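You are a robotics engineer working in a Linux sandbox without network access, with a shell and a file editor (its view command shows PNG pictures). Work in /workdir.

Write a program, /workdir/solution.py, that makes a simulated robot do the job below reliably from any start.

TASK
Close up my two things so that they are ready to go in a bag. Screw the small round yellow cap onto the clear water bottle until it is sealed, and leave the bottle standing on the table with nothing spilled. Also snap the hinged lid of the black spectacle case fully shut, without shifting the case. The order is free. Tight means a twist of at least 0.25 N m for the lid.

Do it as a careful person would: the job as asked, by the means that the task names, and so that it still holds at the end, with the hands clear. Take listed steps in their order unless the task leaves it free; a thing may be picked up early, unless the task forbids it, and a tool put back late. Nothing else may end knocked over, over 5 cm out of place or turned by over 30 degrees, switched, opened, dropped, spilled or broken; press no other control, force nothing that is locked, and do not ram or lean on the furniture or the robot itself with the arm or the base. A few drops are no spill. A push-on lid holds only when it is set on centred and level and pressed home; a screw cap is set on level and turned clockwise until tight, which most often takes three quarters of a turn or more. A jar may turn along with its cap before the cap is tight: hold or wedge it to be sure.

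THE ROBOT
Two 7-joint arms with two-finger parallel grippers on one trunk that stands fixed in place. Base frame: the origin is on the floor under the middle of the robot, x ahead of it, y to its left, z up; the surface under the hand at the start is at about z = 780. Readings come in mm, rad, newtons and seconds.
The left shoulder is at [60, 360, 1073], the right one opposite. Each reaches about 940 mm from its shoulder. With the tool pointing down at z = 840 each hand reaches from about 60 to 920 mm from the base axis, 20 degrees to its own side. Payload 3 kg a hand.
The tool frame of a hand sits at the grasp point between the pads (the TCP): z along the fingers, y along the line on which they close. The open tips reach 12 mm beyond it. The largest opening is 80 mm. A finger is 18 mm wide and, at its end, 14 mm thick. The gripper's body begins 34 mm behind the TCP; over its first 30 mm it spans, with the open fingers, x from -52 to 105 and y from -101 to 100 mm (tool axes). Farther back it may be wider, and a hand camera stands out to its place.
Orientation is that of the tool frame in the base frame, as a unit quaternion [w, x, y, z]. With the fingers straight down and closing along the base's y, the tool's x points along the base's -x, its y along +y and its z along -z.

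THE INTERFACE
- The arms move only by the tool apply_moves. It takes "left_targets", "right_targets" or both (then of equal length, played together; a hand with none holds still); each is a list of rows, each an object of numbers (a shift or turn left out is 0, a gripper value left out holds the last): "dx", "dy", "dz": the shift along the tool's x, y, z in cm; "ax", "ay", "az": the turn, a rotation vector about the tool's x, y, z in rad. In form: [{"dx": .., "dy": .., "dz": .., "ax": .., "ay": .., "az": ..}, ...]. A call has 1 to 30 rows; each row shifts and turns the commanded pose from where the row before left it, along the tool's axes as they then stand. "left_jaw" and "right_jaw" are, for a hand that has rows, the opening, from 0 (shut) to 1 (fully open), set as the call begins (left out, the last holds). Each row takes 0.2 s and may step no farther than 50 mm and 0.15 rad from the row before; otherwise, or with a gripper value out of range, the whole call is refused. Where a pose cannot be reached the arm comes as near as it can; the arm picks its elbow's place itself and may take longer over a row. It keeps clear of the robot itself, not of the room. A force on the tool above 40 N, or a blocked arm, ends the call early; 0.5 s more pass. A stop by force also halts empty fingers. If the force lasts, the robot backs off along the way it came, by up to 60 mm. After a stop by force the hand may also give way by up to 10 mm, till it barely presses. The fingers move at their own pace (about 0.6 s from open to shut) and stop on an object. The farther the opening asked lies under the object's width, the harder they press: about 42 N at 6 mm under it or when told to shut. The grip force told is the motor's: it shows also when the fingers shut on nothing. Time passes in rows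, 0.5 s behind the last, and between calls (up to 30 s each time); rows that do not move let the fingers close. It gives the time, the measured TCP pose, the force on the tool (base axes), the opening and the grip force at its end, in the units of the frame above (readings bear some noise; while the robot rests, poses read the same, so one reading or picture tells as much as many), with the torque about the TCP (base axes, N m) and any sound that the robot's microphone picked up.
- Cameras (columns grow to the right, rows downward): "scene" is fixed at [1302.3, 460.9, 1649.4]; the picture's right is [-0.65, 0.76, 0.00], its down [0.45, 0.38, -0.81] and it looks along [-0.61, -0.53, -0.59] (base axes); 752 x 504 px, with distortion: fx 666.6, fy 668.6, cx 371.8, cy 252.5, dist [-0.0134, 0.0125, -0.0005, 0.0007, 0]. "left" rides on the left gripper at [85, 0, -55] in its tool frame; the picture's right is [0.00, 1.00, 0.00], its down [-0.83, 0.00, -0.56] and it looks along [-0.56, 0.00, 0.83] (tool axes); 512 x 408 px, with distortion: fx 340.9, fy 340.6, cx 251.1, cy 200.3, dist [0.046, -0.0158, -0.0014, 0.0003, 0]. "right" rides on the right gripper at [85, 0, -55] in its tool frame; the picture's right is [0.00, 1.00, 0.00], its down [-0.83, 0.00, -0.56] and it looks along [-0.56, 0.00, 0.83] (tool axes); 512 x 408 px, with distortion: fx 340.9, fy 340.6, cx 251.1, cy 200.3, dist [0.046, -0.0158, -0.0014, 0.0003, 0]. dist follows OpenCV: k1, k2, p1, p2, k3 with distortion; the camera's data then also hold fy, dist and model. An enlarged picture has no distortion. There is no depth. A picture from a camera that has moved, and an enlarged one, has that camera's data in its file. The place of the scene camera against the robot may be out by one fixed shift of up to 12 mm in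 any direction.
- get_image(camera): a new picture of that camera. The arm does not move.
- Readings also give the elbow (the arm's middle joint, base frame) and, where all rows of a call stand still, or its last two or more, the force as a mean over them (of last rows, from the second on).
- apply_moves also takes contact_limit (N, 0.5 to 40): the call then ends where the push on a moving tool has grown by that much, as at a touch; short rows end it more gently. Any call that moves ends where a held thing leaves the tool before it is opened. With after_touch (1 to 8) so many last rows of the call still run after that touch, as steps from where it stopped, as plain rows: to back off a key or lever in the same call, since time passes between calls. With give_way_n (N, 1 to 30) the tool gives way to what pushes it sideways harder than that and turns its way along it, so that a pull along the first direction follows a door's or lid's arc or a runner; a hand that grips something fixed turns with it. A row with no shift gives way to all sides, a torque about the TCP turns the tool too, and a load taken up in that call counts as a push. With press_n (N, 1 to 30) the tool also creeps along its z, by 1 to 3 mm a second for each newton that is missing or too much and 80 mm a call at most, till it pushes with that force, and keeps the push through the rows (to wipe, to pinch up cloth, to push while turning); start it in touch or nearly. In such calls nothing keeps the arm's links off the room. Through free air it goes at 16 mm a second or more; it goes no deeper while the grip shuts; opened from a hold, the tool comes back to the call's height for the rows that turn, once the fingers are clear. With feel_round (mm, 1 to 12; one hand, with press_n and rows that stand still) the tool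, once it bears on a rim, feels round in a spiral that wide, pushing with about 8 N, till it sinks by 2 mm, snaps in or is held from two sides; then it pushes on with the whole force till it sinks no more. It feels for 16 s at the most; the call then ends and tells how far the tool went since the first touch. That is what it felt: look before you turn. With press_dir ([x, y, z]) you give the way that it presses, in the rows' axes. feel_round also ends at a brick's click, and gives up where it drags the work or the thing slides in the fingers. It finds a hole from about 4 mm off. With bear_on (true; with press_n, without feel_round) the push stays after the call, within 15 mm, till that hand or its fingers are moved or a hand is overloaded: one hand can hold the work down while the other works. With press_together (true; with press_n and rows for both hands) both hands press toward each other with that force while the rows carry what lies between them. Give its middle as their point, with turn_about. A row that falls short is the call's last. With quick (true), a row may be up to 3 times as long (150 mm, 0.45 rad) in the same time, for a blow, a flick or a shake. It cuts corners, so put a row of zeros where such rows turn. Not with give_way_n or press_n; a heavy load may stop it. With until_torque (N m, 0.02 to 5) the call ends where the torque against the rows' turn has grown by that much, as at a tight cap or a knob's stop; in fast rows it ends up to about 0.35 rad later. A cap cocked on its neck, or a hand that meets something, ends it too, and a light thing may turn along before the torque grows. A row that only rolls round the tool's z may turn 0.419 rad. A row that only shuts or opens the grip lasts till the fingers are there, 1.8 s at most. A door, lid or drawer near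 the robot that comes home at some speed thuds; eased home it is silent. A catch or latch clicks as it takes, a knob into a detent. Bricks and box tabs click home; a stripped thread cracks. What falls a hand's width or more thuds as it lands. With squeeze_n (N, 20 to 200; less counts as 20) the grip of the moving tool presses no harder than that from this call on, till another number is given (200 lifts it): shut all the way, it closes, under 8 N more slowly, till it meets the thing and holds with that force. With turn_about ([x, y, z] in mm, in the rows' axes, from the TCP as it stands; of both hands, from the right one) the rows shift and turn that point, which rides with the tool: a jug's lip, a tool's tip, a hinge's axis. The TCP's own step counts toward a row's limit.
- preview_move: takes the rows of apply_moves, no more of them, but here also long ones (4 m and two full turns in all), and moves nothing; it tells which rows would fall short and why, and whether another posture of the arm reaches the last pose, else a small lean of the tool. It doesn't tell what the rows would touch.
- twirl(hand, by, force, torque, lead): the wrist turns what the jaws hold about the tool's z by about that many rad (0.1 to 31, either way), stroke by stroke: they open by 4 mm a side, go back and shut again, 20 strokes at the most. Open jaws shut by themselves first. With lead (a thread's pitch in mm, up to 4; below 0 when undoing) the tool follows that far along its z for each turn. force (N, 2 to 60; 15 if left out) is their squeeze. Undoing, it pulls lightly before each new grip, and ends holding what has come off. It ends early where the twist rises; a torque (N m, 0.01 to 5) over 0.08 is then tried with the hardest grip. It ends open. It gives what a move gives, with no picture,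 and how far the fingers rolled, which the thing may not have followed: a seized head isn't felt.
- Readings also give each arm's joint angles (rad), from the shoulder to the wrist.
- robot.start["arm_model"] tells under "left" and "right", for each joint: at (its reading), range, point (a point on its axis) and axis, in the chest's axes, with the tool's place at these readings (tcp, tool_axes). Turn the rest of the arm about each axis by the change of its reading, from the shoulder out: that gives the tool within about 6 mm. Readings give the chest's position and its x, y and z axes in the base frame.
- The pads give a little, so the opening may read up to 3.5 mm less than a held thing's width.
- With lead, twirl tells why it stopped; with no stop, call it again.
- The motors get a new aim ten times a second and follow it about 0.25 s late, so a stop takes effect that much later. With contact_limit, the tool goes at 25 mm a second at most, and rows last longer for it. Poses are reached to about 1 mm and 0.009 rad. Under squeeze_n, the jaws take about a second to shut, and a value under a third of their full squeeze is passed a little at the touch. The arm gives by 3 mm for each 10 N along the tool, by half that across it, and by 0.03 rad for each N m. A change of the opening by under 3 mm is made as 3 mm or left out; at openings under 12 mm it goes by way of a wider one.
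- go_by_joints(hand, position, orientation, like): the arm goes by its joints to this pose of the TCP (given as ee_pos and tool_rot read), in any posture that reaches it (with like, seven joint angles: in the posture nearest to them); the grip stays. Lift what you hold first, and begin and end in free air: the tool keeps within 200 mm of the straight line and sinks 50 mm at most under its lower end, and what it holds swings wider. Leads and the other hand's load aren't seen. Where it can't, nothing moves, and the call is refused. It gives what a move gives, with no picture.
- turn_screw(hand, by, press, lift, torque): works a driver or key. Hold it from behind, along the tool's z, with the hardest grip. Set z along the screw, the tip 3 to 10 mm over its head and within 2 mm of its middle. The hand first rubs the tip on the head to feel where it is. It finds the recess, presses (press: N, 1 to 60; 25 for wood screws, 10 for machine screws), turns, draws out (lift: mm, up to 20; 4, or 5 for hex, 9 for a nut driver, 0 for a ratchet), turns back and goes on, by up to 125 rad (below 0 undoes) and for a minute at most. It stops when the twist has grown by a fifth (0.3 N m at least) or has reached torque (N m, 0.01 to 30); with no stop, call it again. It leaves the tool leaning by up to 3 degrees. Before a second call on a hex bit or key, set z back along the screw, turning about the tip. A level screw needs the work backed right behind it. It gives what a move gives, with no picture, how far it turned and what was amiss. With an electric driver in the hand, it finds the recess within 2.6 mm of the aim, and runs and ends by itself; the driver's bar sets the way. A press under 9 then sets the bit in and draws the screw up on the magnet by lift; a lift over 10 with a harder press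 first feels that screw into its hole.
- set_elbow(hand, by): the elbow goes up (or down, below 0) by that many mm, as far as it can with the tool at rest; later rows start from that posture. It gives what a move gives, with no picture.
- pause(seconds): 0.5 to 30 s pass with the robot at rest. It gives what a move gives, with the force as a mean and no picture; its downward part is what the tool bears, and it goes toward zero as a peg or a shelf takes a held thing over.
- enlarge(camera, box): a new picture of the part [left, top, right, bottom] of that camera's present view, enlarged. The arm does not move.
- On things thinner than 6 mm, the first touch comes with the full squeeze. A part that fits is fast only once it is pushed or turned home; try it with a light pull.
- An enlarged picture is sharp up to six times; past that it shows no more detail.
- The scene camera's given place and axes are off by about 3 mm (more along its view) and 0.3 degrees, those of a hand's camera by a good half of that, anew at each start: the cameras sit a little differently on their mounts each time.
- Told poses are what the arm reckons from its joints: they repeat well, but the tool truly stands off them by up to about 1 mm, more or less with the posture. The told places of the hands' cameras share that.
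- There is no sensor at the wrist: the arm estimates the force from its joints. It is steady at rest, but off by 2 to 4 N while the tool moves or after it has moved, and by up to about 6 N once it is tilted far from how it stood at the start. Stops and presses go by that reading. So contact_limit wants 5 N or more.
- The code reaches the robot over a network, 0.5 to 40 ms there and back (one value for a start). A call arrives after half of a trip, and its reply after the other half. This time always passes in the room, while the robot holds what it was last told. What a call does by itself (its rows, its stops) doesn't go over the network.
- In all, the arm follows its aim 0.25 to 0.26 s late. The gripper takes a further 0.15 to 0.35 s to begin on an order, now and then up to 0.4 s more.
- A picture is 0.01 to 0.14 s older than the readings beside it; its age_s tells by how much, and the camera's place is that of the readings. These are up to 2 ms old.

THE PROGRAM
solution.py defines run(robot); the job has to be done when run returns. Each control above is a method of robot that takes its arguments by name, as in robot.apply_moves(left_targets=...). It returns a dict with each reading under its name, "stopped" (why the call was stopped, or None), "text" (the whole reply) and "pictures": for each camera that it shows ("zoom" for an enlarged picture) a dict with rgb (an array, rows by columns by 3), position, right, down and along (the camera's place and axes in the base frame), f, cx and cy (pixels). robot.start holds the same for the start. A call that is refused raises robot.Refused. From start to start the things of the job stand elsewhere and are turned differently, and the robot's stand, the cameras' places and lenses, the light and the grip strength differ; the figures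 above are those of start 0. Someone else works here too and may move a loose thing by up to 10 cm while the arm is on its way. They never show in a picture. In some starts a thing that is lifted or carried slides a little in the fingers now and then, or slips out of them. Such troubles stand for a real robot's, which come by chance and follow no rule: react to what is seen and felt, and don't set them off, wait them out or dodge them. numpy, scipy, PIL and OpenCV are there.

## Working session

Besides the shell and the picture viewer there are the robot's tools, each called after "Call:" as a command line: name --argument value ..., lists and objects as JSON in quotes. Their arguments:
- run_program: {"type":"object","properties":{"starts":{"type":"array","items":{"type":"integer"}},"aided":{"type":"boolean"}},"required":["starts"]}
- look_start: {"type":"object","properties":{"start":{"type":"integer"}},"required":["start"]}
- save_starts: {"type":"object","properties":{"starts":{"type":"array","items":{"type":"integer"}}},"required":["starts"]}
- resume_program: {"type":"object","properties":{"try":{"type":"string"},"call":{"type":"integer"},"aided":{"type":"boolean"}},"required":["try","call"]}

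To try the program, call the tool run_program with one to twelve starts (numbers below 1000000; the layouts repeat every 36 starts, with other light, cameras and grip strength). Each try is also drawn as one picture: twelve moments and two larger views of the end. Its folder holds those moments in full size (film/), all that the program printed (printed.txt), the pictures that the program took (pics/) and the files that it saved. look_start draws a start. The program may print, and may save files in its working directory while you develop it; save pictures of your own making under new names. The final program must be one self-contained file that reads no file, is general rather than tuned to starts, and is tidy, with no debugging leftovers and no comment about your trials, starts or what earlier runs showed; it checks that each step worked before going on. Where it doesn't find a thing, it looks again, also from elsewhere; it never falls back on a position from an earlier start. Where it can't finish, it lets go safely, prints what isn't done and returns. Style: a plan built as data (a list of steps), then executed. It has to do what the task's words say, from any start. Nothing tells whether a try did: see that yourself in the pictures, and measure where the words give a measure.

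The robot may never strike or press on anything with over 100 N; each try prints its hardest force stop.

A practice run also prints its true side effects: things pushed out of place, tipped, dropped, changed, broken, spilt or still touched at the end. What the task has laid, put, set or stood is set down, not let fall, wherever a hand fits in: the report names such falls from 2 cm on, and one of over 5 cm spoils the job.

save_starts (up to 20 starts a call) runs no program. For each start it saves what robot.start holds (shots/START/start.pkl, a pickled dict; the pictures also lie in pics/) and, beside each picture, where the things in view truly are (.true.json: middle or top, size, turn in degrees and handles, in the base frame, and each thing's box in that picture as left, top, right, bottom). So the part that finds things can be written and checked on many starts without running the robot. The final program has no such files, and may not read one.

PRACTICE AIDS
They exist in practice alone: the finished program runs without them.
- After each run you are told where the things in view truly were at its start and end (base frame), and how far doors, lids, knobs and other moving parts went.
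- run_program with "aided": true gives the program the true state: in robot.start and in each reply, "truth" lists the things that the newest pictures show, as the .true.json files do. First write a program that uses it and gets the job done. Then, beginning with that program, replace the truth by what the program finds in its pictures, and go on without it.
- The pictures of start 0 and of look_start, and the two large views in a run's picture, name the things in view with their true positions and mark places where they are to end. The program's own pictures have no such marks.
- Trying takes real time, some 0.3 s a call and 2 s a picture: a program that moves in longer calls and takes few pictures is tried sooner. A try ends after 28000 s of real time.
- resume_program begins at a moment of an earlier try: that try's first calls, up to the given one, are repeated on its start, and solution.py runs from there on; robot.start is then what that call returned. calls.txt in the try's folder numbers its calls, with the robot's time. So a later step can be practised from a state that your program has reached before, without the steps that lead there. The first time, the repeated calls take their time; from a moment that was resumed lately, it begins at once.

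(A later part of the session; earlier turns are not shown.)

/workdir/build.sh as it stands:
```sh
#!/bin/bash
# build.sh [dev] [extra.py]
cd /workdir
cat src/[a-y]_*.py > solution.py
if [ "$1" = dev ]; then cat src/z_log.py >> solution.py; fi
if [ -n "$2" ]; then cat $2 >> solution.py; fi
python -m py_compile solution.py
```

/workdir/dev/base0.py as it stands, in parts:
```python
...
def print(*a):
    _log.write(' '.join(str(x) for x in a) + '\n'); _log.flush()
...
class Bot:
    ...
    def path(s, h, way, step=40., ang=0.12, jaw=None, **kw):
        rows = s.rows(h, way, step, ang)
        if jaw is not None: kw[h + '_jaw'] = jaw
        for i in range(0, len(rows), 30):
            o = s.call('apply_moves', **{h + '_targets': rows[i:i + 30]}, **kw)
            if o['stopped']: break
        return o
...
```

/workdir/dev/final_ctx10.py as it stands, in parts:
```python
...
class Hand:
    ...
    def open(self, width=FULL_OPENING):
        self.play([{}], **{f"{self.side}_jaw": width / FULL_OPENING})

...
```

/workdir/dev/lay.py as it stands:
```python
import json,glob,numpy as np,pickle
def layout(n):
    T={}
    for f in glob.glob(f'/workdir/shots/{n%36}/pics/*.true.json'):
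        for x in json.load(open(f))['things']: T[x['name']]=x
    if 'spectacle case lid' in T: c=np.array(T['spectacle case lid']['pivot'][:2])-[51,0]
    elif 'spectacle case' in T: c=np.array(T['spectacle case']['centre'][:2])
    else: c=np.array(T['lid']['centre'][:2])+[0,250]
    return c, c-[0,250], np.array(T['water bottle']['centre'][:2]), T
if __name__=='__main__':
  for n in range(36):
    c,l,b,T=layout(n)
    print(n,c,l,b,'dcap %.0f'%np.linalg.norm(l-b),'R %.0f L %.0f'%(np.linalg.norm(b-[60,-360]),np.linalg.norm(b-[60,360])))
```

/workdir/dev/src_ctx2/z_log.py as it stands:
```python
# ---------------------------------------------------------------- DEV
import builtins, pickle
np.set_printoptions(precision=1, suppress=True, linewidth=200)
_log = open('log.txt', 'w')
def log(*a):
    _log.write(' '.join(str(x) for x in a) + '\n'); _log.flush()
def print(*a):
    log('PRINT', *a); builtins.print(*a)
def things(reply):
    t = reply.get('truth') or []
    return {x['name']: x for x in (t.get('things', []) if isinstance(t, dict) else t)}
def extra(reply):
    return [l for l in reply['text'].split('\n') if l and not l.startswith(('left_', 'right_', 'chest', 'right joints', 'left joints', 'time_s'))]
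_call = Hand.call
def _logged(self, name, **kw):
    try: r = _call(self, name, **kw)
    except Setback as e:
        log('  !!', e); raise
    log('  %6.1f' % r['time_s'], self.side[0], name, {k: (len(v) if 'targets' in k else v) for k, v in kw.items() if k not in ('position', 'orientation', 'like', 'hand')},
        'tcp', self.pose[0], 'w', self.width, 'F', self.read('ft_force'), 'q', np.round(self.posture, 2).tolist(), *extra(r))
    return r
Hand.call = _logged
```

```bash
cd /workdir && sed -e 's/R\[-6:\]/R[-40:]/' dev/tw.py > /tmp/tw2.py; python /tmp/tw2.py 087; for n in 5020 5007; do grep -E "apply_moves.*squeeze_n': (60|30)" runs/087_start$n/log.txt | sed -E 's/.* ([lr]) apply.*squeeze_n.: ([0-9]+).* w (\S+) g (\S+).*/\1 \2 w\3 g\4/' | tr '\n' ';'; echo; grep -c . runs/085_start$n/calls.txt runs/086_start$n/calls.txt 2>/dev/null; done; for r in 072 073 074 075 076 078; do python dev/tw.py $r; done | cut -c1-120
```

```text
5007 g 27.4 n 39 zero 0.09 run 0.02+-0.06 last [0.02, 0.04, 0.03, 0.03, 0.1, -0.0, 0.01, -0.03, 0.0, -0.03, 0.03, 0.03, 0.04, 0.0, -0.01, 0.01, -0.01, 0.03, 0.01, 0.01, -0.03, -0.0, 0.0, 0.01, -0.03, -0.03, -0.05, -0.03, 0.01, -0.02, 0.16, 0.24, 0.37, 0.45, 0.27, 0.23, 0.2, 0.51, 0.48] Fmax 3 turn 269 bottle -46
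5020 g 27.1 n 37 zero 0.26 run -0.01+-0.07 last [0.03, 0.02, -0.03, 0.01, -0.06, -0.05, -0.12, -0.09, 0.02, 0.03, 0.02, 0.08, 0.12, 0.08, 0.1, 0.06, -0.0, -0.01, -0.08, 0.03, 0.05, -0.08, -0.05, -0.04, -0.08, -0.05, -0.11, -0.1, 0.0, 0.05, 0.19, 0.39, 0.45, 0.27, 0.26, 0.46, 0.55] Fmax 3 turn 271 bottle -17
l 30 w6.1 g30.5;l 60 w31.2 g42.4;r 30 w30.8 g28.7;r 30 w30.8 g25.9;r 30 w30.8 g28.7;r 30 w30.4 g29.6;r 30 w30.8 g26.3;r 30 w30.8 g27.1;
runs/086_start5020/calls.txt:150
l 60 w26.7 g27.2;l 60 w26.7 g26.6;l 30 w6.2 g27.3;l 60 w31.0 g26.6;r 30 w30.7 g26.9;r 30 w30.7 g26.7;r 30 w30.7 g27.0;r 30 w30.7 g27.0;r 30 w30.7 g27.1;r 30 w31.0 g27.4;r 60 w31.3 g27.0;
runs/085_start5007/calls.txt:225
2016 g 25.7 n 37 zero -0.06 run -0.03+-0.08 last [0.23, 0.36, 0.28, 0.2, 0.67, 0.07] Fmax 6 []
2018 g 31.9 n 35 zero -0.08 run 0.10+-0.07 last [0.07, 0.21, 0.11, 0.54, 0.31, -0.28] Fmax 3 []
2019 g 24.6 n 35 zero 0.11 run 0.03+-0.07 last [0.0, 0.2, 0.27, 0.42, 0.42, -0.06] Fmax 6 []
2021 g 22.3 n 40 zero -0.38 run 0.04+-0.08 last [0.18, 0.18, 0.31, 0.46, 0.48, -0.11] Fmax 4 []
2022 g 36.9 n 35 zero -0.14 run 0.01+-0.09 last [0.01, 0.27, 0.3, 0.45, 0.46, -0.03] Fmax 3 []
2023 g 29.8 n 38 zero -0.24 run -0.02+-0.08 last [0.25, 0.19, 0.48, 0.38, 0.48, -0.13] Fmax 4 []
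2024 g 23.6 n 33 zero -0.03 run 0.08+-0.06 last [0.16, 0.05, 0.13, 0.33, 0.48, 0.52] Fmax 5 []
2025 g 44.2 n 34 zero -0.15 run 0.04+-0.07 last [0.0, 0.18, 0.24, 0.42, 0.39, 0.79] Fmax 4 []
2027 g 38.9 n 35 zero 0.07 run 0.01+-0.04 last [0.06, 0.15, 0.27, 0.34, 0.47, 0.67] Fmax 3 []
2029 g 40.5 n 34 zero -0.21 run 0.08+-0.05 last [0.08, 0.09, 0.16, 0.21, 0.47, 0.44] Fmax 4 []
2030 g 22.7 n 37 zero 0.05 run -0.01+-0.07 last [0.26, 0.26, 0.28, 0.39, 0.45, 0.37] Fmax 5 []
2031 g 26.2 n 33 zero -0.20 run -0.04+-0.05 last [0.02, 0.11, 0.21, 0.38, 0.41, 0.48] Fmax 4 []
2032 g 29.7 n 36 zero -0.32 run 0.02+-0.08 last [0.35, 0.43, 0.18, 0.24, 0.38, 0.52] Fmax 4 []
2033 g 32.6 n 34 zero 0.07 run 0.00+-0.05 last [-0.05, 0.03, 0.26, 0.33, 0.51, 0.6] Fmax 3 []
2035 g 34.6 n 36 zero -0.03 run -0.01+-0.07 last [0.15, 0.29, 0.21, 0.22, 0.46, 0.54] Fmax 3 []
2036 g 30.5 n 36 zero -0.11 run -0.02+-0.04 last [0.08, 0.16, 0.23, 0.08, 0.45, 0.49] Fmax 3 []
2037 g 35.1 n 37 zero -0.09 run 0.00+-0.05 last [0.2, 0.24, 0.36, 0.15, 0.44, 0.74] Fmax 5 []
2038 g 44.7 n 35 zero 0.16 run -0.02+-0.06 last [-0.08, 0.11, 0.24, 0.41, 0.46, 0.42] Fmax 5 []
2039 g 36.7 n 35 zero -0.05 run 0.03+-0.06 last [0.03, 0.1, 0.3, 0.32, 0.51, 0.64] Fmax 4 []
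2040 g 41.4 n 34 zero -0.02 run 0.04+-0.04 last [0.08, 0.06, 0.18, 0.35, 0.44, 0.57] Fmax 2 []
2041 g 43.0 n 37 zero 0.06 run 0.03+-0.04 last [0.41, 0.46, 0.27, 0.04, 0.46, 0.54] Fmax 4 []
2042 g 43.0 n 35 zero 0.01 run -0.01+-0.05 last [-0.02, 0.19, 0.25, 0.32, 0.47, 0.79] Fmax 6 []
2043 g 43.9 n 34 zero 0.01 run 0.07+-0.05 last [0.02, 0.08, 0.25, 0.33, 0.48, 0.94] Fmax 6 []
2044 g 27.1 n 33 zero 0.10 run 0.02+-0.06 last [0.08, 0.04, 0.12, 0.25, 0.41, 0.49] Fmax 4 []
2045 g 23.6 n 34 zero 0.06 run -0.06+-0.06 last [0.05, 0.1, 0.2, 0.31, 0.43, 0.52] Fmax 5 []
2046 g 29.2 n 35 zero -0.04 run 0.00+-0.05 last [0.11, 0.07, 0.14, 0.31, 0.47, 0.41] Fmax 4 []
2047 g 42.8 n 35 zero 0.16 run 0.00+-0.05 last [0.04, 0.23, 0.32, 0.23, 0.41, 0.66] Fmax 3 []
2048 g 30.3 n 34 zero 0.03 run -0.00+-0.04 last [-0.05, -0.06, 0.05, 0.22, 0.42, 0.62] Fmax 4 []
2017 g 29.9 n 36 zero -0.22 run 0.01+-0.10 last [0.16, 0.35, 0.2, 0.26, 0.45, 0.51] Fmax 6 []
2020 g 22.9 n 33 zero 0.05 run 0.08+-0.05 last [0.19, -0.02, 0.14, 0.33, 0.5, 0.52] Fmax 4 []
2026 g 29.9 n 36 zero 0.16 run 0.03+-0.07 last [0.4, 0.46, 0.32, 0.22, 0.43, 0.58] Fmax 4 []
2028 g 27.8 n 36 zero 0.15 run -0.02+-0.05 last [0.28, 0.38, 0.36, 0.12, 0.39, 0.54] Fmax 4 []
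2034 g 26.7 n 34 zero 0.15 run 0.04+-0.06 last [0.02, 0.18, 0.33, 0.38, 0.4, 0.5] Fmax 6 []
2049 g 26.1 n 36 zero 0.29 run 0.02+-0.04 last [0.23, 0.23, 0.08, 0.33, 0.47, 0.43] Fmax 4 []
2050 g 30.5 n 36 zero -0.11 run -0.02+-0.05 last [0.33, 0.36, 0.19, 0.35, 0.37, 0.75] Fmax 4 []
2051 g 27.1 n 33 zero 0.09 run 0.03+-0.09 last [0.01, 0.06, 0.29, 0.42, 0.44, 0.51] Fmax 4 []
3033 g 33.1 n 33 zero 0.01 run 0.04+-0.07 last [-0.01, 0.1, 0.07, 0.27, 0.42, 0.52] Fmax 4 []
3035 g 32.2 n 35 zero -0.16 run 0.01+-0.04 last [0.02, 0.23, 0.31, 0.45, 0.2, 0.67] Fmax 4 []
3040 g 27.4 n 37 zero -0.05 run -0.03+-0.06 last [0.39, 0.31, 0.13, 0.39, 0.39, 0.47] Fmax 4 []
3045 g 27.4 n 35 zero 0.04 run 0.05+-0.07 last [0.08, 0.1, 0.4, 0.44, 0.05, 0.59] Fmax 6 []
3047 g 28.3 n 33 zero -0.07 run 0.02+-0.06 last [0.08, -0.01, 0.09, 0.24, 0.41, 0.54] Fmax 5 []
3048 g 28.7 n 34 zero 0.24 run -0.01+-0.07 last [-0.05, 0.02, 0.27, 0.36, 0.42, 0.54] Fmax 4 []
3052 g 27.3 n 35 zero 0.09 run 0.02+-0.06 last [-0.02, 0.18, 0.28, 0.38, 0.38, 0.39] Fmax 3 []
3069 g 27.2 n 33 zero 0.01 run -0.01+-0.07 last [0.01, 0.07, 0.13, 0.29, 0.47, 0.43] Fmax 4 []
3071 g 24.1 n 35 zero 0.30 run 0.05+-0.07 last [0.09, 0.26, 0.31, 0.32, 0.26, 0.59] Fmax 5 []
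3076 g 27.6 n 34 zero -0.08 run -0.00+-0.05 last [0.03, 0.16, 0.27, 0.25, 0.45, 0.48] Fmax 4 []
3081 g 28.1 n 42 zero 0.17 run 0.05+-0.13 last [0.22, 0.05, 0.31, 0.48, 0.22, 0.44] Fmax 7 []
3081 g 27.8 n 3 zero -0.24 run 0.24+-0.00 last [0.22, 0.47, 0.58] Fmax 4 []
3083 g 31.6 n 33 zero -0.04 run 0.04+-0.06 last [0.04, 0.18, 0.17, 0.22, 0.5, 0.52] Fmax 2 []
```

```bash
cd /workdir && ./build.sh && md5sum solution.py dev/final_ctx10.py
```

```text
adcc585bf8a468beb361b4b7362f4c59  solution.py
adcc585bf8a468beb361b4b7362f4c59  dev/final_ctx10.py
```

Call:
run_program --starts '[5028,5029,5030,5031,5032,5033,5034,5035,5036,5037,5038,5039]'

```text
start 5028: the program ran to its end; ended at 165 s after 143 calls; force stops 0; side effects: none; picture: runs/088_start5028/film.png
truly, at the start (base frame, mm): water bottle middle [749.0, 25.0, 886.0], turned -171.0 degrees; spectacle case lid middle [765.0, 352.0, 848.0], turned to 100.0 degrees (shut 0.0, open 100.0); spectacle case middle [690.0, 352.0, 790.0], turned -90.0 degrees
truly, at the end (base frame, mm): water bottle middle [750.0, 24.0, 886.0], turned -169.0 degrees; spectacle case lid middle [691.0, 352.0, 817.0], turned to -0.0 degrees (shut 0.0, open 100.0)
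truly, parts that move: spectacle case lid turns from 0 (shut) to 100 (open) degrees: 100 at the start, -0 to 100 on the way, -0 at the end; poetry book cover turns from 0 (shut) to 180 (open) degrees: -0 at the start, -0 to -0 on the way, -0 at the end; left table drawer slides from 0 (shut) to 330 (open) mm: 0 at the start, 0 to 0 on the way, 0 at the end; kitchen scale tare button slides from 0 (shut) to 2 (open) mm: -0 at the start, -0 to -0 on the way, -0 at the end; spray bottle trigger turns from 0 (shut) to 20 (open) degrees: -0 at the start, -0 to -0 on the way, -0 at the end; middle table drawer slides from 0 (shut) to 330 (open) mm: 0 at the start, 0 to 0 on the way, 0 at the end
Done: the case is snapped shut, and the cap is tight at 0.41 N m.

start 5029: the program ran to its end; ended at 195 s after 177 calls; force stops 0; side effects: none; picture: runs/088_start5029/film.png
truly, at the start (base frame, mm): water bottle middle [775.0, -43.0, 886.0], turned -86.0 degrees; spectacle case lid middle [765.0, 306.0, 848.0], turned to 100.0 degrees (shut 0.0, open 100.0)
truly, at the end (base frame, mm): water bottle middle [758.0, -43.0, 886.0], turned -108.0 degrees; spectacle case lid middle [690.0, 307.0, 817.0], turned to -0.0 degrees (shut 0.0, open 100.0)
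truly, parts that move: spectacle case lid turns from 0 (shut) to 100 (open) degrees: 100 at the start, -0 to 100 on the way, -0 at the end; kitchen scale tare button slides from 0 (shut) to 2 (open) mm: -0 at the start, -0 to -0 on the way, -0 at the end; spray bottle trigger turns from 0 (shut) to 20 (open) degrees: -0 at the start, -0 to -0 on the way, -0 at the end; middle table drawer slides from 0 (shut) to 330 (open) mm: 0 at the start, 0 to 0 on the way, 0 at the end; poetry book cover turns from 0 (shut) to 180 (open) degrees: -0 at the start, -0 to -0 on the way, -0 at the end; left table drawer slides from 0 (shut) to 330 (open) mm: 0 at the start, 0 to 0 on the way, 0 at the end
Could not make room to work: the bottle slid in the fingers.
Done: the case is snapped shut, and the cap is tight at 0.47 N m.

start 5030: the program ran to its end; ended at 209 s after 208 calls; force stops 0; side effects: none; picture: runs/088_start5030/film.png
truly, at the start (base frame, mm): water bottle middle [811.0, 105.0, 886.0], turned -170.0 degrees; spectacle case lid middle [728.0, 150.0, 848.0], turned to 100.0 degrees (shut 0.0, open 100.0); lid middle [653.0, -100.0, 786.0], turned -90.0 degrees; kitchen scale tare button middle [844.0, -325.0, 799.0], slid to -0.0 (shut 0.0, open 2.0); spectacle case middle [653.0, 150.0, 790.0], turned -90.0 degrees
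truly, at the end (base frame, mm): water bottle middle [817.0, 107.0, 886.0], turned -167.0 degrees; spectacle case lid middle [653.0, 150.0, 817.0], turned to -0.0 degrees (shut 0.0, open 100.0)
truly, parts that move: spectacle case lid turns from 0 (shut) to 100 (open) degrees: 100 at the start, -0 to 100 on the way, -0 at the end; kitchen scale tare button slides from 0 (shut) to 2 (open) mm: -0 at the start, -0 to -0 on the way, -0 at the end; poetry book cover turns from 0 (shut) to 180 (open) degrees: -0 at the start, -0 to -0 on the way, -0 at the end; spray bottle trigger turns from 0 (shut) to 20 (open) degrees: -0 at the start, -0 to -0 on the way, -0 at the end; middle table drawer slides from 0 (shut) to 330 (open) mm: 0 at the start, 0 to 0 on the way, 0 at the end; left table drawer slides from 0 (shut) to 330 (open) mm: 0 at the start, 0 to 0 on the way, 0 at the end
Done: the case is snapped shut, and the cap is tight at 0.48 N m.

start 5031: the program ran to its end; ended at 225 s after 217 calls; force stops 0; side effects: none; picture: runs/088_start5031/film.png
truly, at the start (base frame, mm): water bottle middle [848.0, -52.0, 886.0], turned -12.0 degrees; spectacle case lid middle [781.0, 200.0, 848.0], turned to 100.0 degrees (shut 0.0, open 100.0); spectacle case middle [706.0, 200.0, 790.0], turned -90.0 degrees
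truly, at the end (base frame, mm): water bottle middle [846.0, -54.0, 886.0], turned -17.0 degrees; spectacle case lid middle [707.0, 200.0, 817.0], turned to -0.0 degrees (shut 0.0, open 100.0)
truly, parts that move: spectacle case lid turns from 0 (shut) to 100 (open) degrees: 100 at the start, -0 to 100 on the way, -0 at the end; kitchen scale tare button slides from 0 (shut) to 2 (open) mm: -0 at the start, -0 to -0 on the way, -0 at the end; spray bottle trigger turns from 0 (shut) to 20 (open) degrees: -0 at the start, -0 to -0 on the way, -0 at the end; middle table drawer slides from 0 (shut) to 330 (open) mm: 0 at the start, 0 to 0 on the way, 0 at the end; poetry book cover turns from 0 (shut) to 180 (open) degrees: -0 at the start, -0 to -0 on the way, -0 at the end; left table drawer slides from 0 (shut) to 330 (open) mm: 0 at the start, 0 to 0 on the way, 0 at the end
Done: the case is snapped shut, and the cap is tight at 0.47 N m.

start 5032: the program ran to its end; ended at 167 s after 151 calls; force stops 0; side effects: none; picture: runs/088_start5032/film.png
truly, at the start (base frame, mm): water bottle middle [702.0, -6.0, 886.0], turned -136.0 degrees; spectacle case lid middle [853.0, 150.0, 848.0], turned to 100.0 degrees (shut 0.0, open 100.0); lid middle [778.0, -100.0, 786.0], turned -90.0 degrees; kitchen scale tare button middle [894.0, -325.0, 799.0], slid to -0.0 (shut 0.0, open 2.0)
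truly, at the end (base frame, mm): water bottle middle [701.0, -7.0, 886.0], turned -136.0 degrees; spectacle case lid middle [779.0, 150.0, 817.0], turned to -0.0 degrees (shut 0.0, open 100.0)
truly, parts that move: spectacle case lid turns from 0 (shut) to 100 (open) degrees: 100 at the start, -0 to 100 on the way, -0 at the end; kitchen scale tare button slides from 0 (shut) to 2 (open) mm: -0 at the start, -0 to -0 on the way, -0 at the end; poetry book cover turns from 0 (shut) to 180 (open) degrees: -0 at the start, -0 to -0 on the way, -0 at the end; left table drawer slides from 0 (shut) to 330 (open) mm: 0 at the start, 0 to 0 on the way, 0 at the end; middle table drawer slides from 0 (shut) to 330 (open) mm: 0 at the start, 0 to 0 on the way, 0 at the end; spray bottle trigger turns from 0 (shut) to 20 (open) degrees: -0 at the start, -0 to -0 on the way, -0 at the end
Done: the case is snapped shut, and the cap is tight at 0.33 N m.

start 5033: the program ran to its end; ended at 269 s after 249 calls; force stops 0; side effects: none; picture: runs/088_start5033/film.png
truly, at the start (base frame, mm): water bottle middle [865.0, -19.0, 886.0], turned -30.0 degrees; spectacle case lid middle [615.0, 135.0, 848.0], turned to 100.0 degrees (shut 0.0, open 100.0); lid middle [540.0, -115.0, 786.0], turned -90.0 degrees; spectacle case middle [540.0, 135.0, 790.0], turned -90.0 degrees; kitchen scale tare button middle [694.0, -225.0, 799.0], slid to -0.0 (shut 0.0, open 2.0)
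truly, at the end (base frame, mm): water bottle middle [864.0, -22.0, 886.0], turned -29.0 degrees; spectacle case lid middle [543.0, 135.0, 817.0], turned to -0.0 degrees (shut 0.0, open 100.0)
truly, parts that move: spectacle case lid turns from 0 (shut) to 100 (open) degrees: 100 at the start, -0 to 100 on the way, -0 at the end; kitchen scale tare button slides from 0 (shut) to 2 (open) mm: -0 at the start, -0 to -0 on the way, -0 at the end; spray bottle trigger turns from 0 (shut) to 20 (open) degrees: -0 at the start, -0 to -0 on the way, -0 at the end; desk fan vanes turns from 0 (shut) to 180 (open) degrees: -0 at the start, -0 to -0 on the way, -0 at the end; desk fan speed dial turns from 0 (shut) to 120 (open) degrees: 0 at the start, 0 to 0 on the way, 0 at the end; ink pad lid turns from 0 (shut) to 180 (open) degrees: 180 at the start, 180 to 180 on the way, 180 at the end; middle table drawer slides from 0 (shut) to 330 (open) mm: 0 at the start, 0 to 0 on the way, 0 at the end; poetry book cover turns from 0 (shut) to 180 (open) degrees: -0 at the start, -0 to -0 on the way, -0 at the end
Could not bring the cap: the right hand was stopped: stopped in row 4 (right hand): the held thing left the tool; the commanded pose is now the measured one.
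Done: the case is snapped shut, and the cap is tight at 0.43 N m.

start 5034: the program ran to its end; ended at 211 s after 202 calls; force stops 0; side effects: none; picture: runs/088_start5034/film.png
truly, at the start (base frame, mm): water bottle middle [813.0, -21.0, 886.0], turned -81.0 degrees; spectacle case lid middle [674.0, 200.0, 848.0], turned to 100.0 degrees (shut 0.0, open 100.0); spectacle case middle [599.0, 200.0, 790.0], turned -90.0 degrees; lid middle [599.0, -50.0, 786.0], turned -90.0 degrees
truly, at the end (base frame, mm): water bottle middle [815.0, -22.0, 886.0], turned -93.0 degrees; spectacle case lid middle [600.0, 199.0, 817.0], turned to -0.0 degrees (shut 0.0, open 100.0)
truly, parts that move: spectacle case lid turns from 0 (shut) to 100 (open) degrees: 100 at the start, -0 to 100 on the way, -0 at the end; spray bottle trigger turns from 0 (shut) to 20 (open) degrees: -0 at the start, -0 to -0 on the way, -0 at the end; kitchen scale tare button slides from 0 (shut) to 2 (open) mm: -0 at the start, -0 to -0 on the way, -0 at the end; middle table drawer slides from 0 (shut) to 330 (open) mm: 0 at the start, 0 to 0 on the way, 0 at the end; poetry book cover turns from 0 (shut) to 180 (open) degrees: -0 at the start, -0 to -0 on the way, -0 at the end; left table drawer slides from 0 (shut) to 330 (open) mm: 0 at the start, 0 to 0 on the way, 0 at the end
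Done: the case is snapped shut, and the cap is tight at 0.44 N m.

start 5035: the program ran to its end; ended at 242 s after 241 calls; force stops 0; side effects: none; picture: runs/088_start5035/film.png
truly, at the start (base frame, mm): water bottle middle [841.0, -160.0, 886.0], turned -180.0 degrees; spectacle case lid middle [815.0, 185.0, 848.0], turned to 100.0 degrees (shut 0.0, open 100.0); spectacle case middle [740.0, 185.0, 790.0], turned -90.0 degrees; lid middle [740.0, -65.0, 786.0], turned -90.0 degrees
truly, at the end (base frame, mm): water bottle middle [839.0, -161.0, 886.0], turned 160.0 degrees; spectacle case lid middle [741.0, 185.0, 817.0], turned to -0.0 degrees (shut 0.0, open 100.0)
truly, parts that move: spectacle case lid turns from 0 (shut) to 100 (open) degrees: 100 at the start, 0 to 100 on the way, -0 at the end; kitchen scale tare button slides from 0 (shut) to 2 (open) mm: -0 at the start, -0 to -0 on the way, -0 at the end; spray bottle trigger turns from 0 (shut) to 20 (open) degrees: -0 at the start, -0 to -0 on the way, -0 at the end; middle table drawer slides from 0 (shut) to 330 (open) mm: 0 at the start, 0 to 0 on the way, 0 at the end; poetry book cover turns from 0 (shut) to 180 (open) degrees: -0 at the start, -0 to -0 on the way, -0 at the end; left table drawer slides from 0 (shut) to 330 (open) mm: 0 at the start, 0 to 0 on the way, 0 at the end
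Done: the case is snapped shut, and the cap is tight at 0.43 N m.

start 5036: the program ran to its end; ended at 251 s after 251 calls; force stops 0; side effects: none; picture: runs/088_start5036/film.png
truly, at the start (base frame, mm): water bottle middle [880.0, -14.0, 886.0], turned 165.0 degrees; spectacle case lid middle [765.0, 31.0, 848.0], turned to 100.0 degrees (shut 0.0, open 100.0); lid middle [690.0, -219.0, 786.0], turned -90.0 degrees
truly, at the end (base frame, mm): water bottle middle [881.0, -12.0, 886.0], turned 90.0 degrees; spectacle case lid middle [690.0, 29.0, 817.0], turned to -0.0 degrees (shut 0.0, open 100.0)
truly, parts that move: spectacle case lid turns from 0 (shut) to 100 (open) degrees: 100 at the start, -0 to 100 on the way, -0 at the end; spray bottle trigger turns from 0 (shut) to 20 (open) degrees: -0 at the start, -0 to -0 on the way, -0 at the end; kitchen scale tare button slides from 0 (shut) to 2 (open) mm: -0 at the start, -0 to -0 on the way, -0 at the end; desk fan vanes turns from 0 (shut) to 180 (open) degrees: -0 at the start, -0 to -0 on the way, -0 at the end; middle table drawer slides from 0 (shut) to 330 (open) mm: 0 at the start, 0 to 0 on the way, 0 at the end; poetry book cover turns from 0 (shut) to 180 (open) degrees: -0 at the start, -0 to -0 on the way, -0 at the end; desk fan speed dial turns from 0 (shut) to 120 (open) degrees: 0 at the start, 0 to 0 on the way, 0 at the end; left table drawer slides from 0 (shut) to 330 (open) mm: 0 at the start, 0 to 0 on the way, 0 at the end
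Done: the case is snapped shut, and the cap is tight at 0.30 N m.

start 5037: the program ran to its end; ended at 205 s after 203 calls; force stops 0; side effects: none; picture: runs/088_start5037/film.png
truly, at the start (base frame, mm): water bottle middle [600.0, 6.0, 886.0], turned 34.0 degrees; spectacle case lid middle [765.0, 224.0, 848.0], turned to 100.0 degrees (shut 0.0, open 100.0); lid middle [690.0, -26.0, 786.0], turned -90.0 degrees; spectacle case middle [690.0, 224.0, 790.0], turned -90.0 degrees
truly, at the end (base frame, mm): water bottle middle [600.0, 4.0, 886.0], turned 30.0 degrees; spectacle case lid middle [690.0, 224.0, 817.0], turned to -0.0 degrees (shut 0.0, open 100.0); lid middle [600.0, 4.0, 990.0], turned -14.0 degrees
truly, parts that move: spectacle case lid turns from 0 (shut) to 100 (open) degrees: 100 at the start, -0 to 100 on the way, -0 at the end; middle table drawer slides from 0 (shut) to 330 (open) mm: 0 at the start, 0 to 0 on the way, 0 at the end; kitchen scale tare button slides from 0 (shut) to 2 (open) mm: -0 at the start, -0 to -0 on the way, -0 at the end; poetry book cover turns from 0 (shut) to 180 (open) degrees: -0 at the start, -0 to -0 on the way, -0 at the end; left table drawer slides from 0 (shut) to 330 (open) mm: 0 at the start, 0 to 0 on the way, 0 at the end
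Done: the case is snapped shut, and the cap is tight at 0.46 N m.

start 5038: the program ran to its end; ended at 215 s after 203 calls; force stops 0; side effects: none; picture: runs/088_start5038/film.png
truly, at the start (base frame, mm): water bottle middle [632.0, 37.0, 886.0], turned -91.0 degrees; spectacle case lid middle [815.0, 251.0, 848.0], turned to 100.0 degrees (shut 0.0, open 100.0); spectacle case middle [740.0, 251.0, 790.0], turned -90.0 degrees
truly, at the end (base frame, mm): water bottle middle [633.0, 39.0, 886.0], turned -120.0 degrees; spectacle case lid middle [744.0, 250.0, 817.0], turned to -0.0 degrees (shut 0.0, open 100.0); lid middle [633.0, 39.0, 990.0], turned -39.0 degrees
truly, parts that move: spectacle case lid turns from 0 (shut) to 100 (open) degrees: 100 at the start, -0 to 100 on the way, -0 at the end; middle table drawer slides from 0 (shut) to 330 (open) mm: 0 at the start, 0 to 0 on the way, 0 at the end; poetry book cover turns from 0 (shut) to 180 (open) degrees: -0 at the start, -0 to -0 on the way, -0 at the end; left table drawer slides from 0 (shut) to 330 (open) mm: 0 at the start, 0 to 0 on the way, 0 at the end; kitchen scale tare button slides from 0 (shut) to 2 (open) mm: -0 at the start, -0 to -0 on the way, -0 at the end
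Done: the case is snapped shut, and the cap is tight at 0.43 N m.

start 5039: the program ran to its end; ended at 217 s after 213 calls; force stops 0; side effects: none; picture: runs/088_start5039/film.png
truly, at the start (base frame, mm): water bottle middle [843.0, -95.0, 886.0], turned 67.0 degrees; spectacle case lid middle [815.0, 260.0, 848.0], turned to 100.0 degrees (shut 0.0, open 100.0); lid middle [740.0, 10.0, 786.0], turned -90.0 degrees; spectacle case middle [740.0, 260.0, 790.0], turned -90.0 degrees
truly, at the end (base frame, mm): water bottle middle [846.0, -95.0, 886.0], turned 66.0 degrees; spectacle case lid middle [742.0, 260.0, 817.0], turned to -0.0 degrees (shut 0.0, open 100.0)
truly, parts that move: spectacle case lid turns from 0 (shut) to 100 (open) degrees: 100 at the start, -0 to 100 on the way, -0 at the end; spray bottle trigger turns from 0 (shut) to 20 (open) degrees: -0 at the start, -0 to -0 on the way, -0 at the end; kitchen scale tare button slides from 0 (shut) to 2 (open) mm: -0 at the start, -0 to -0 on the way, -0 at the end; middle table drawer slides from 0 (shut) to 330 (open) mm: 0 at the start, 0 to 0 on the way, 0 at the end; poetry book cover turns from 0 (shut) to 180 (open) degrees: -0 at the start, -0 to -0 on the way, -0 at the end; left table drawer slides from 0 (shut) to 330 (open) mm: 0 at the start, 0 to 0 on the way, 0 at the end
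Done: the case is snapped shut, and the cap is tight at 0.67 N m.
```

```bash
cd /workdir; ls runs/088_start5033 runs/088_start5033/film; python - <<'EOF'
import glob,json,numpy as np
from PIL import Image, ImageDraw
import sys; sys.path.insert(0,'/workdir/dev')
from lay import layout
tiles=[]
for d in sorted(glob.glob('/workdir/runs/08[568]_start5*'),key=lambda d:int(d.split('start')[-1])):
    n=int(d.split('start')[-1]); z=sorted(glob.glob(d+'/pics/*zoom*.png'))[-1]
    im=Image.open(z).convert('RGB').resize((170,136)); ImageDraw.Draw(im).text((3,3),str(n),fill=(0,255,255)); tiles.append(im)
W=Image.new('RGB',(170*9,136*4))
for i,t in enumerate(tiles): W.paste(t,(170*(i%9),136*(i//9)))
W.save('/tmp/ends.png'); print(len(tiles))
EOF
```

```text
runs/088_start5033:
calls.txt
film
film.png
pics
printed.txt
solution.py

runs/088_start5033/film:
00_0s.png
01_26s.png
02_46s.png
03_61s.png
04_82s.png
05_102s.png
06_121s.png
07_147s.png
08_175s.png
09_195s.png
10_229s.png
11_269s.png
36
```

View /tmp/ends.png

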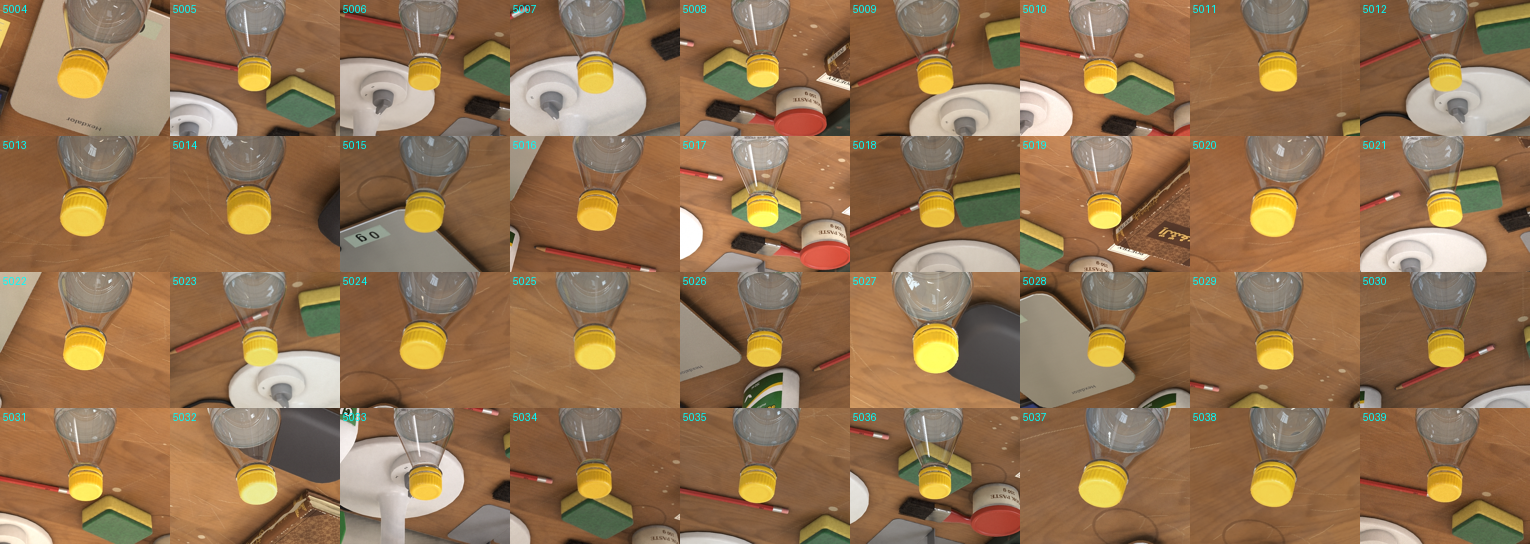

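View /workdir/runs/088_start5033/film.png

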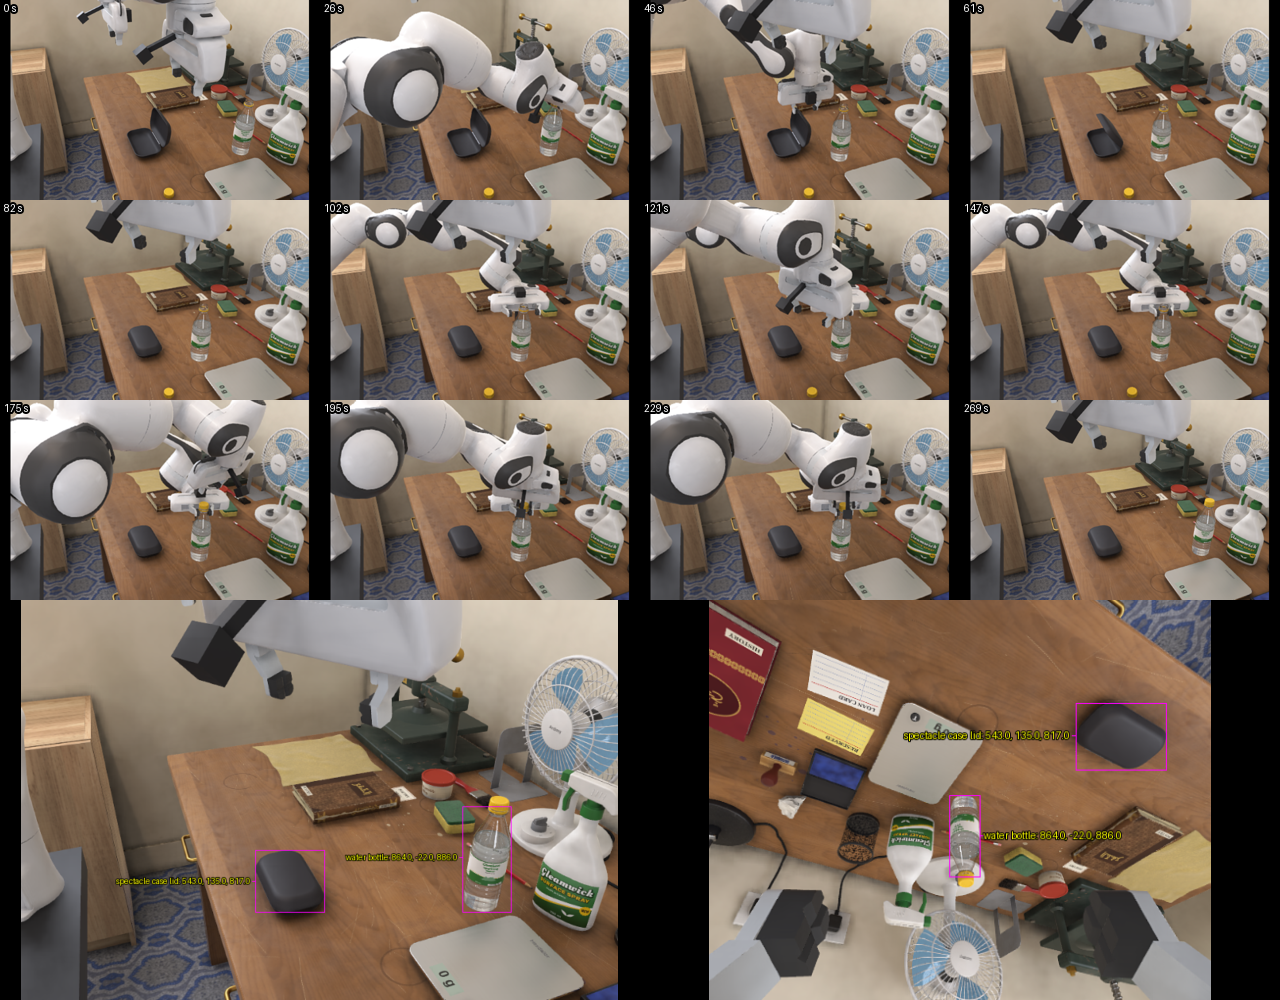

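```bash
cd /workdir && md5sum solution.py runs/088_start5039/solution.py runs/085_start5004/solution.py && grep -cE "truth|pickle|log\(" solution.py; grep -nE "truth|pickle|[^.]log\(" solution.py
```

```text
adcc585bf8a468beb361b4b7362f4c59  solution.py
adcc585bf8a468beb361b4b7362f4c59  runs/088_start5039/solution.py
adcc585bf8a468beb361b4b7362f4c59  runs/085_start5004/solution.py
2
```

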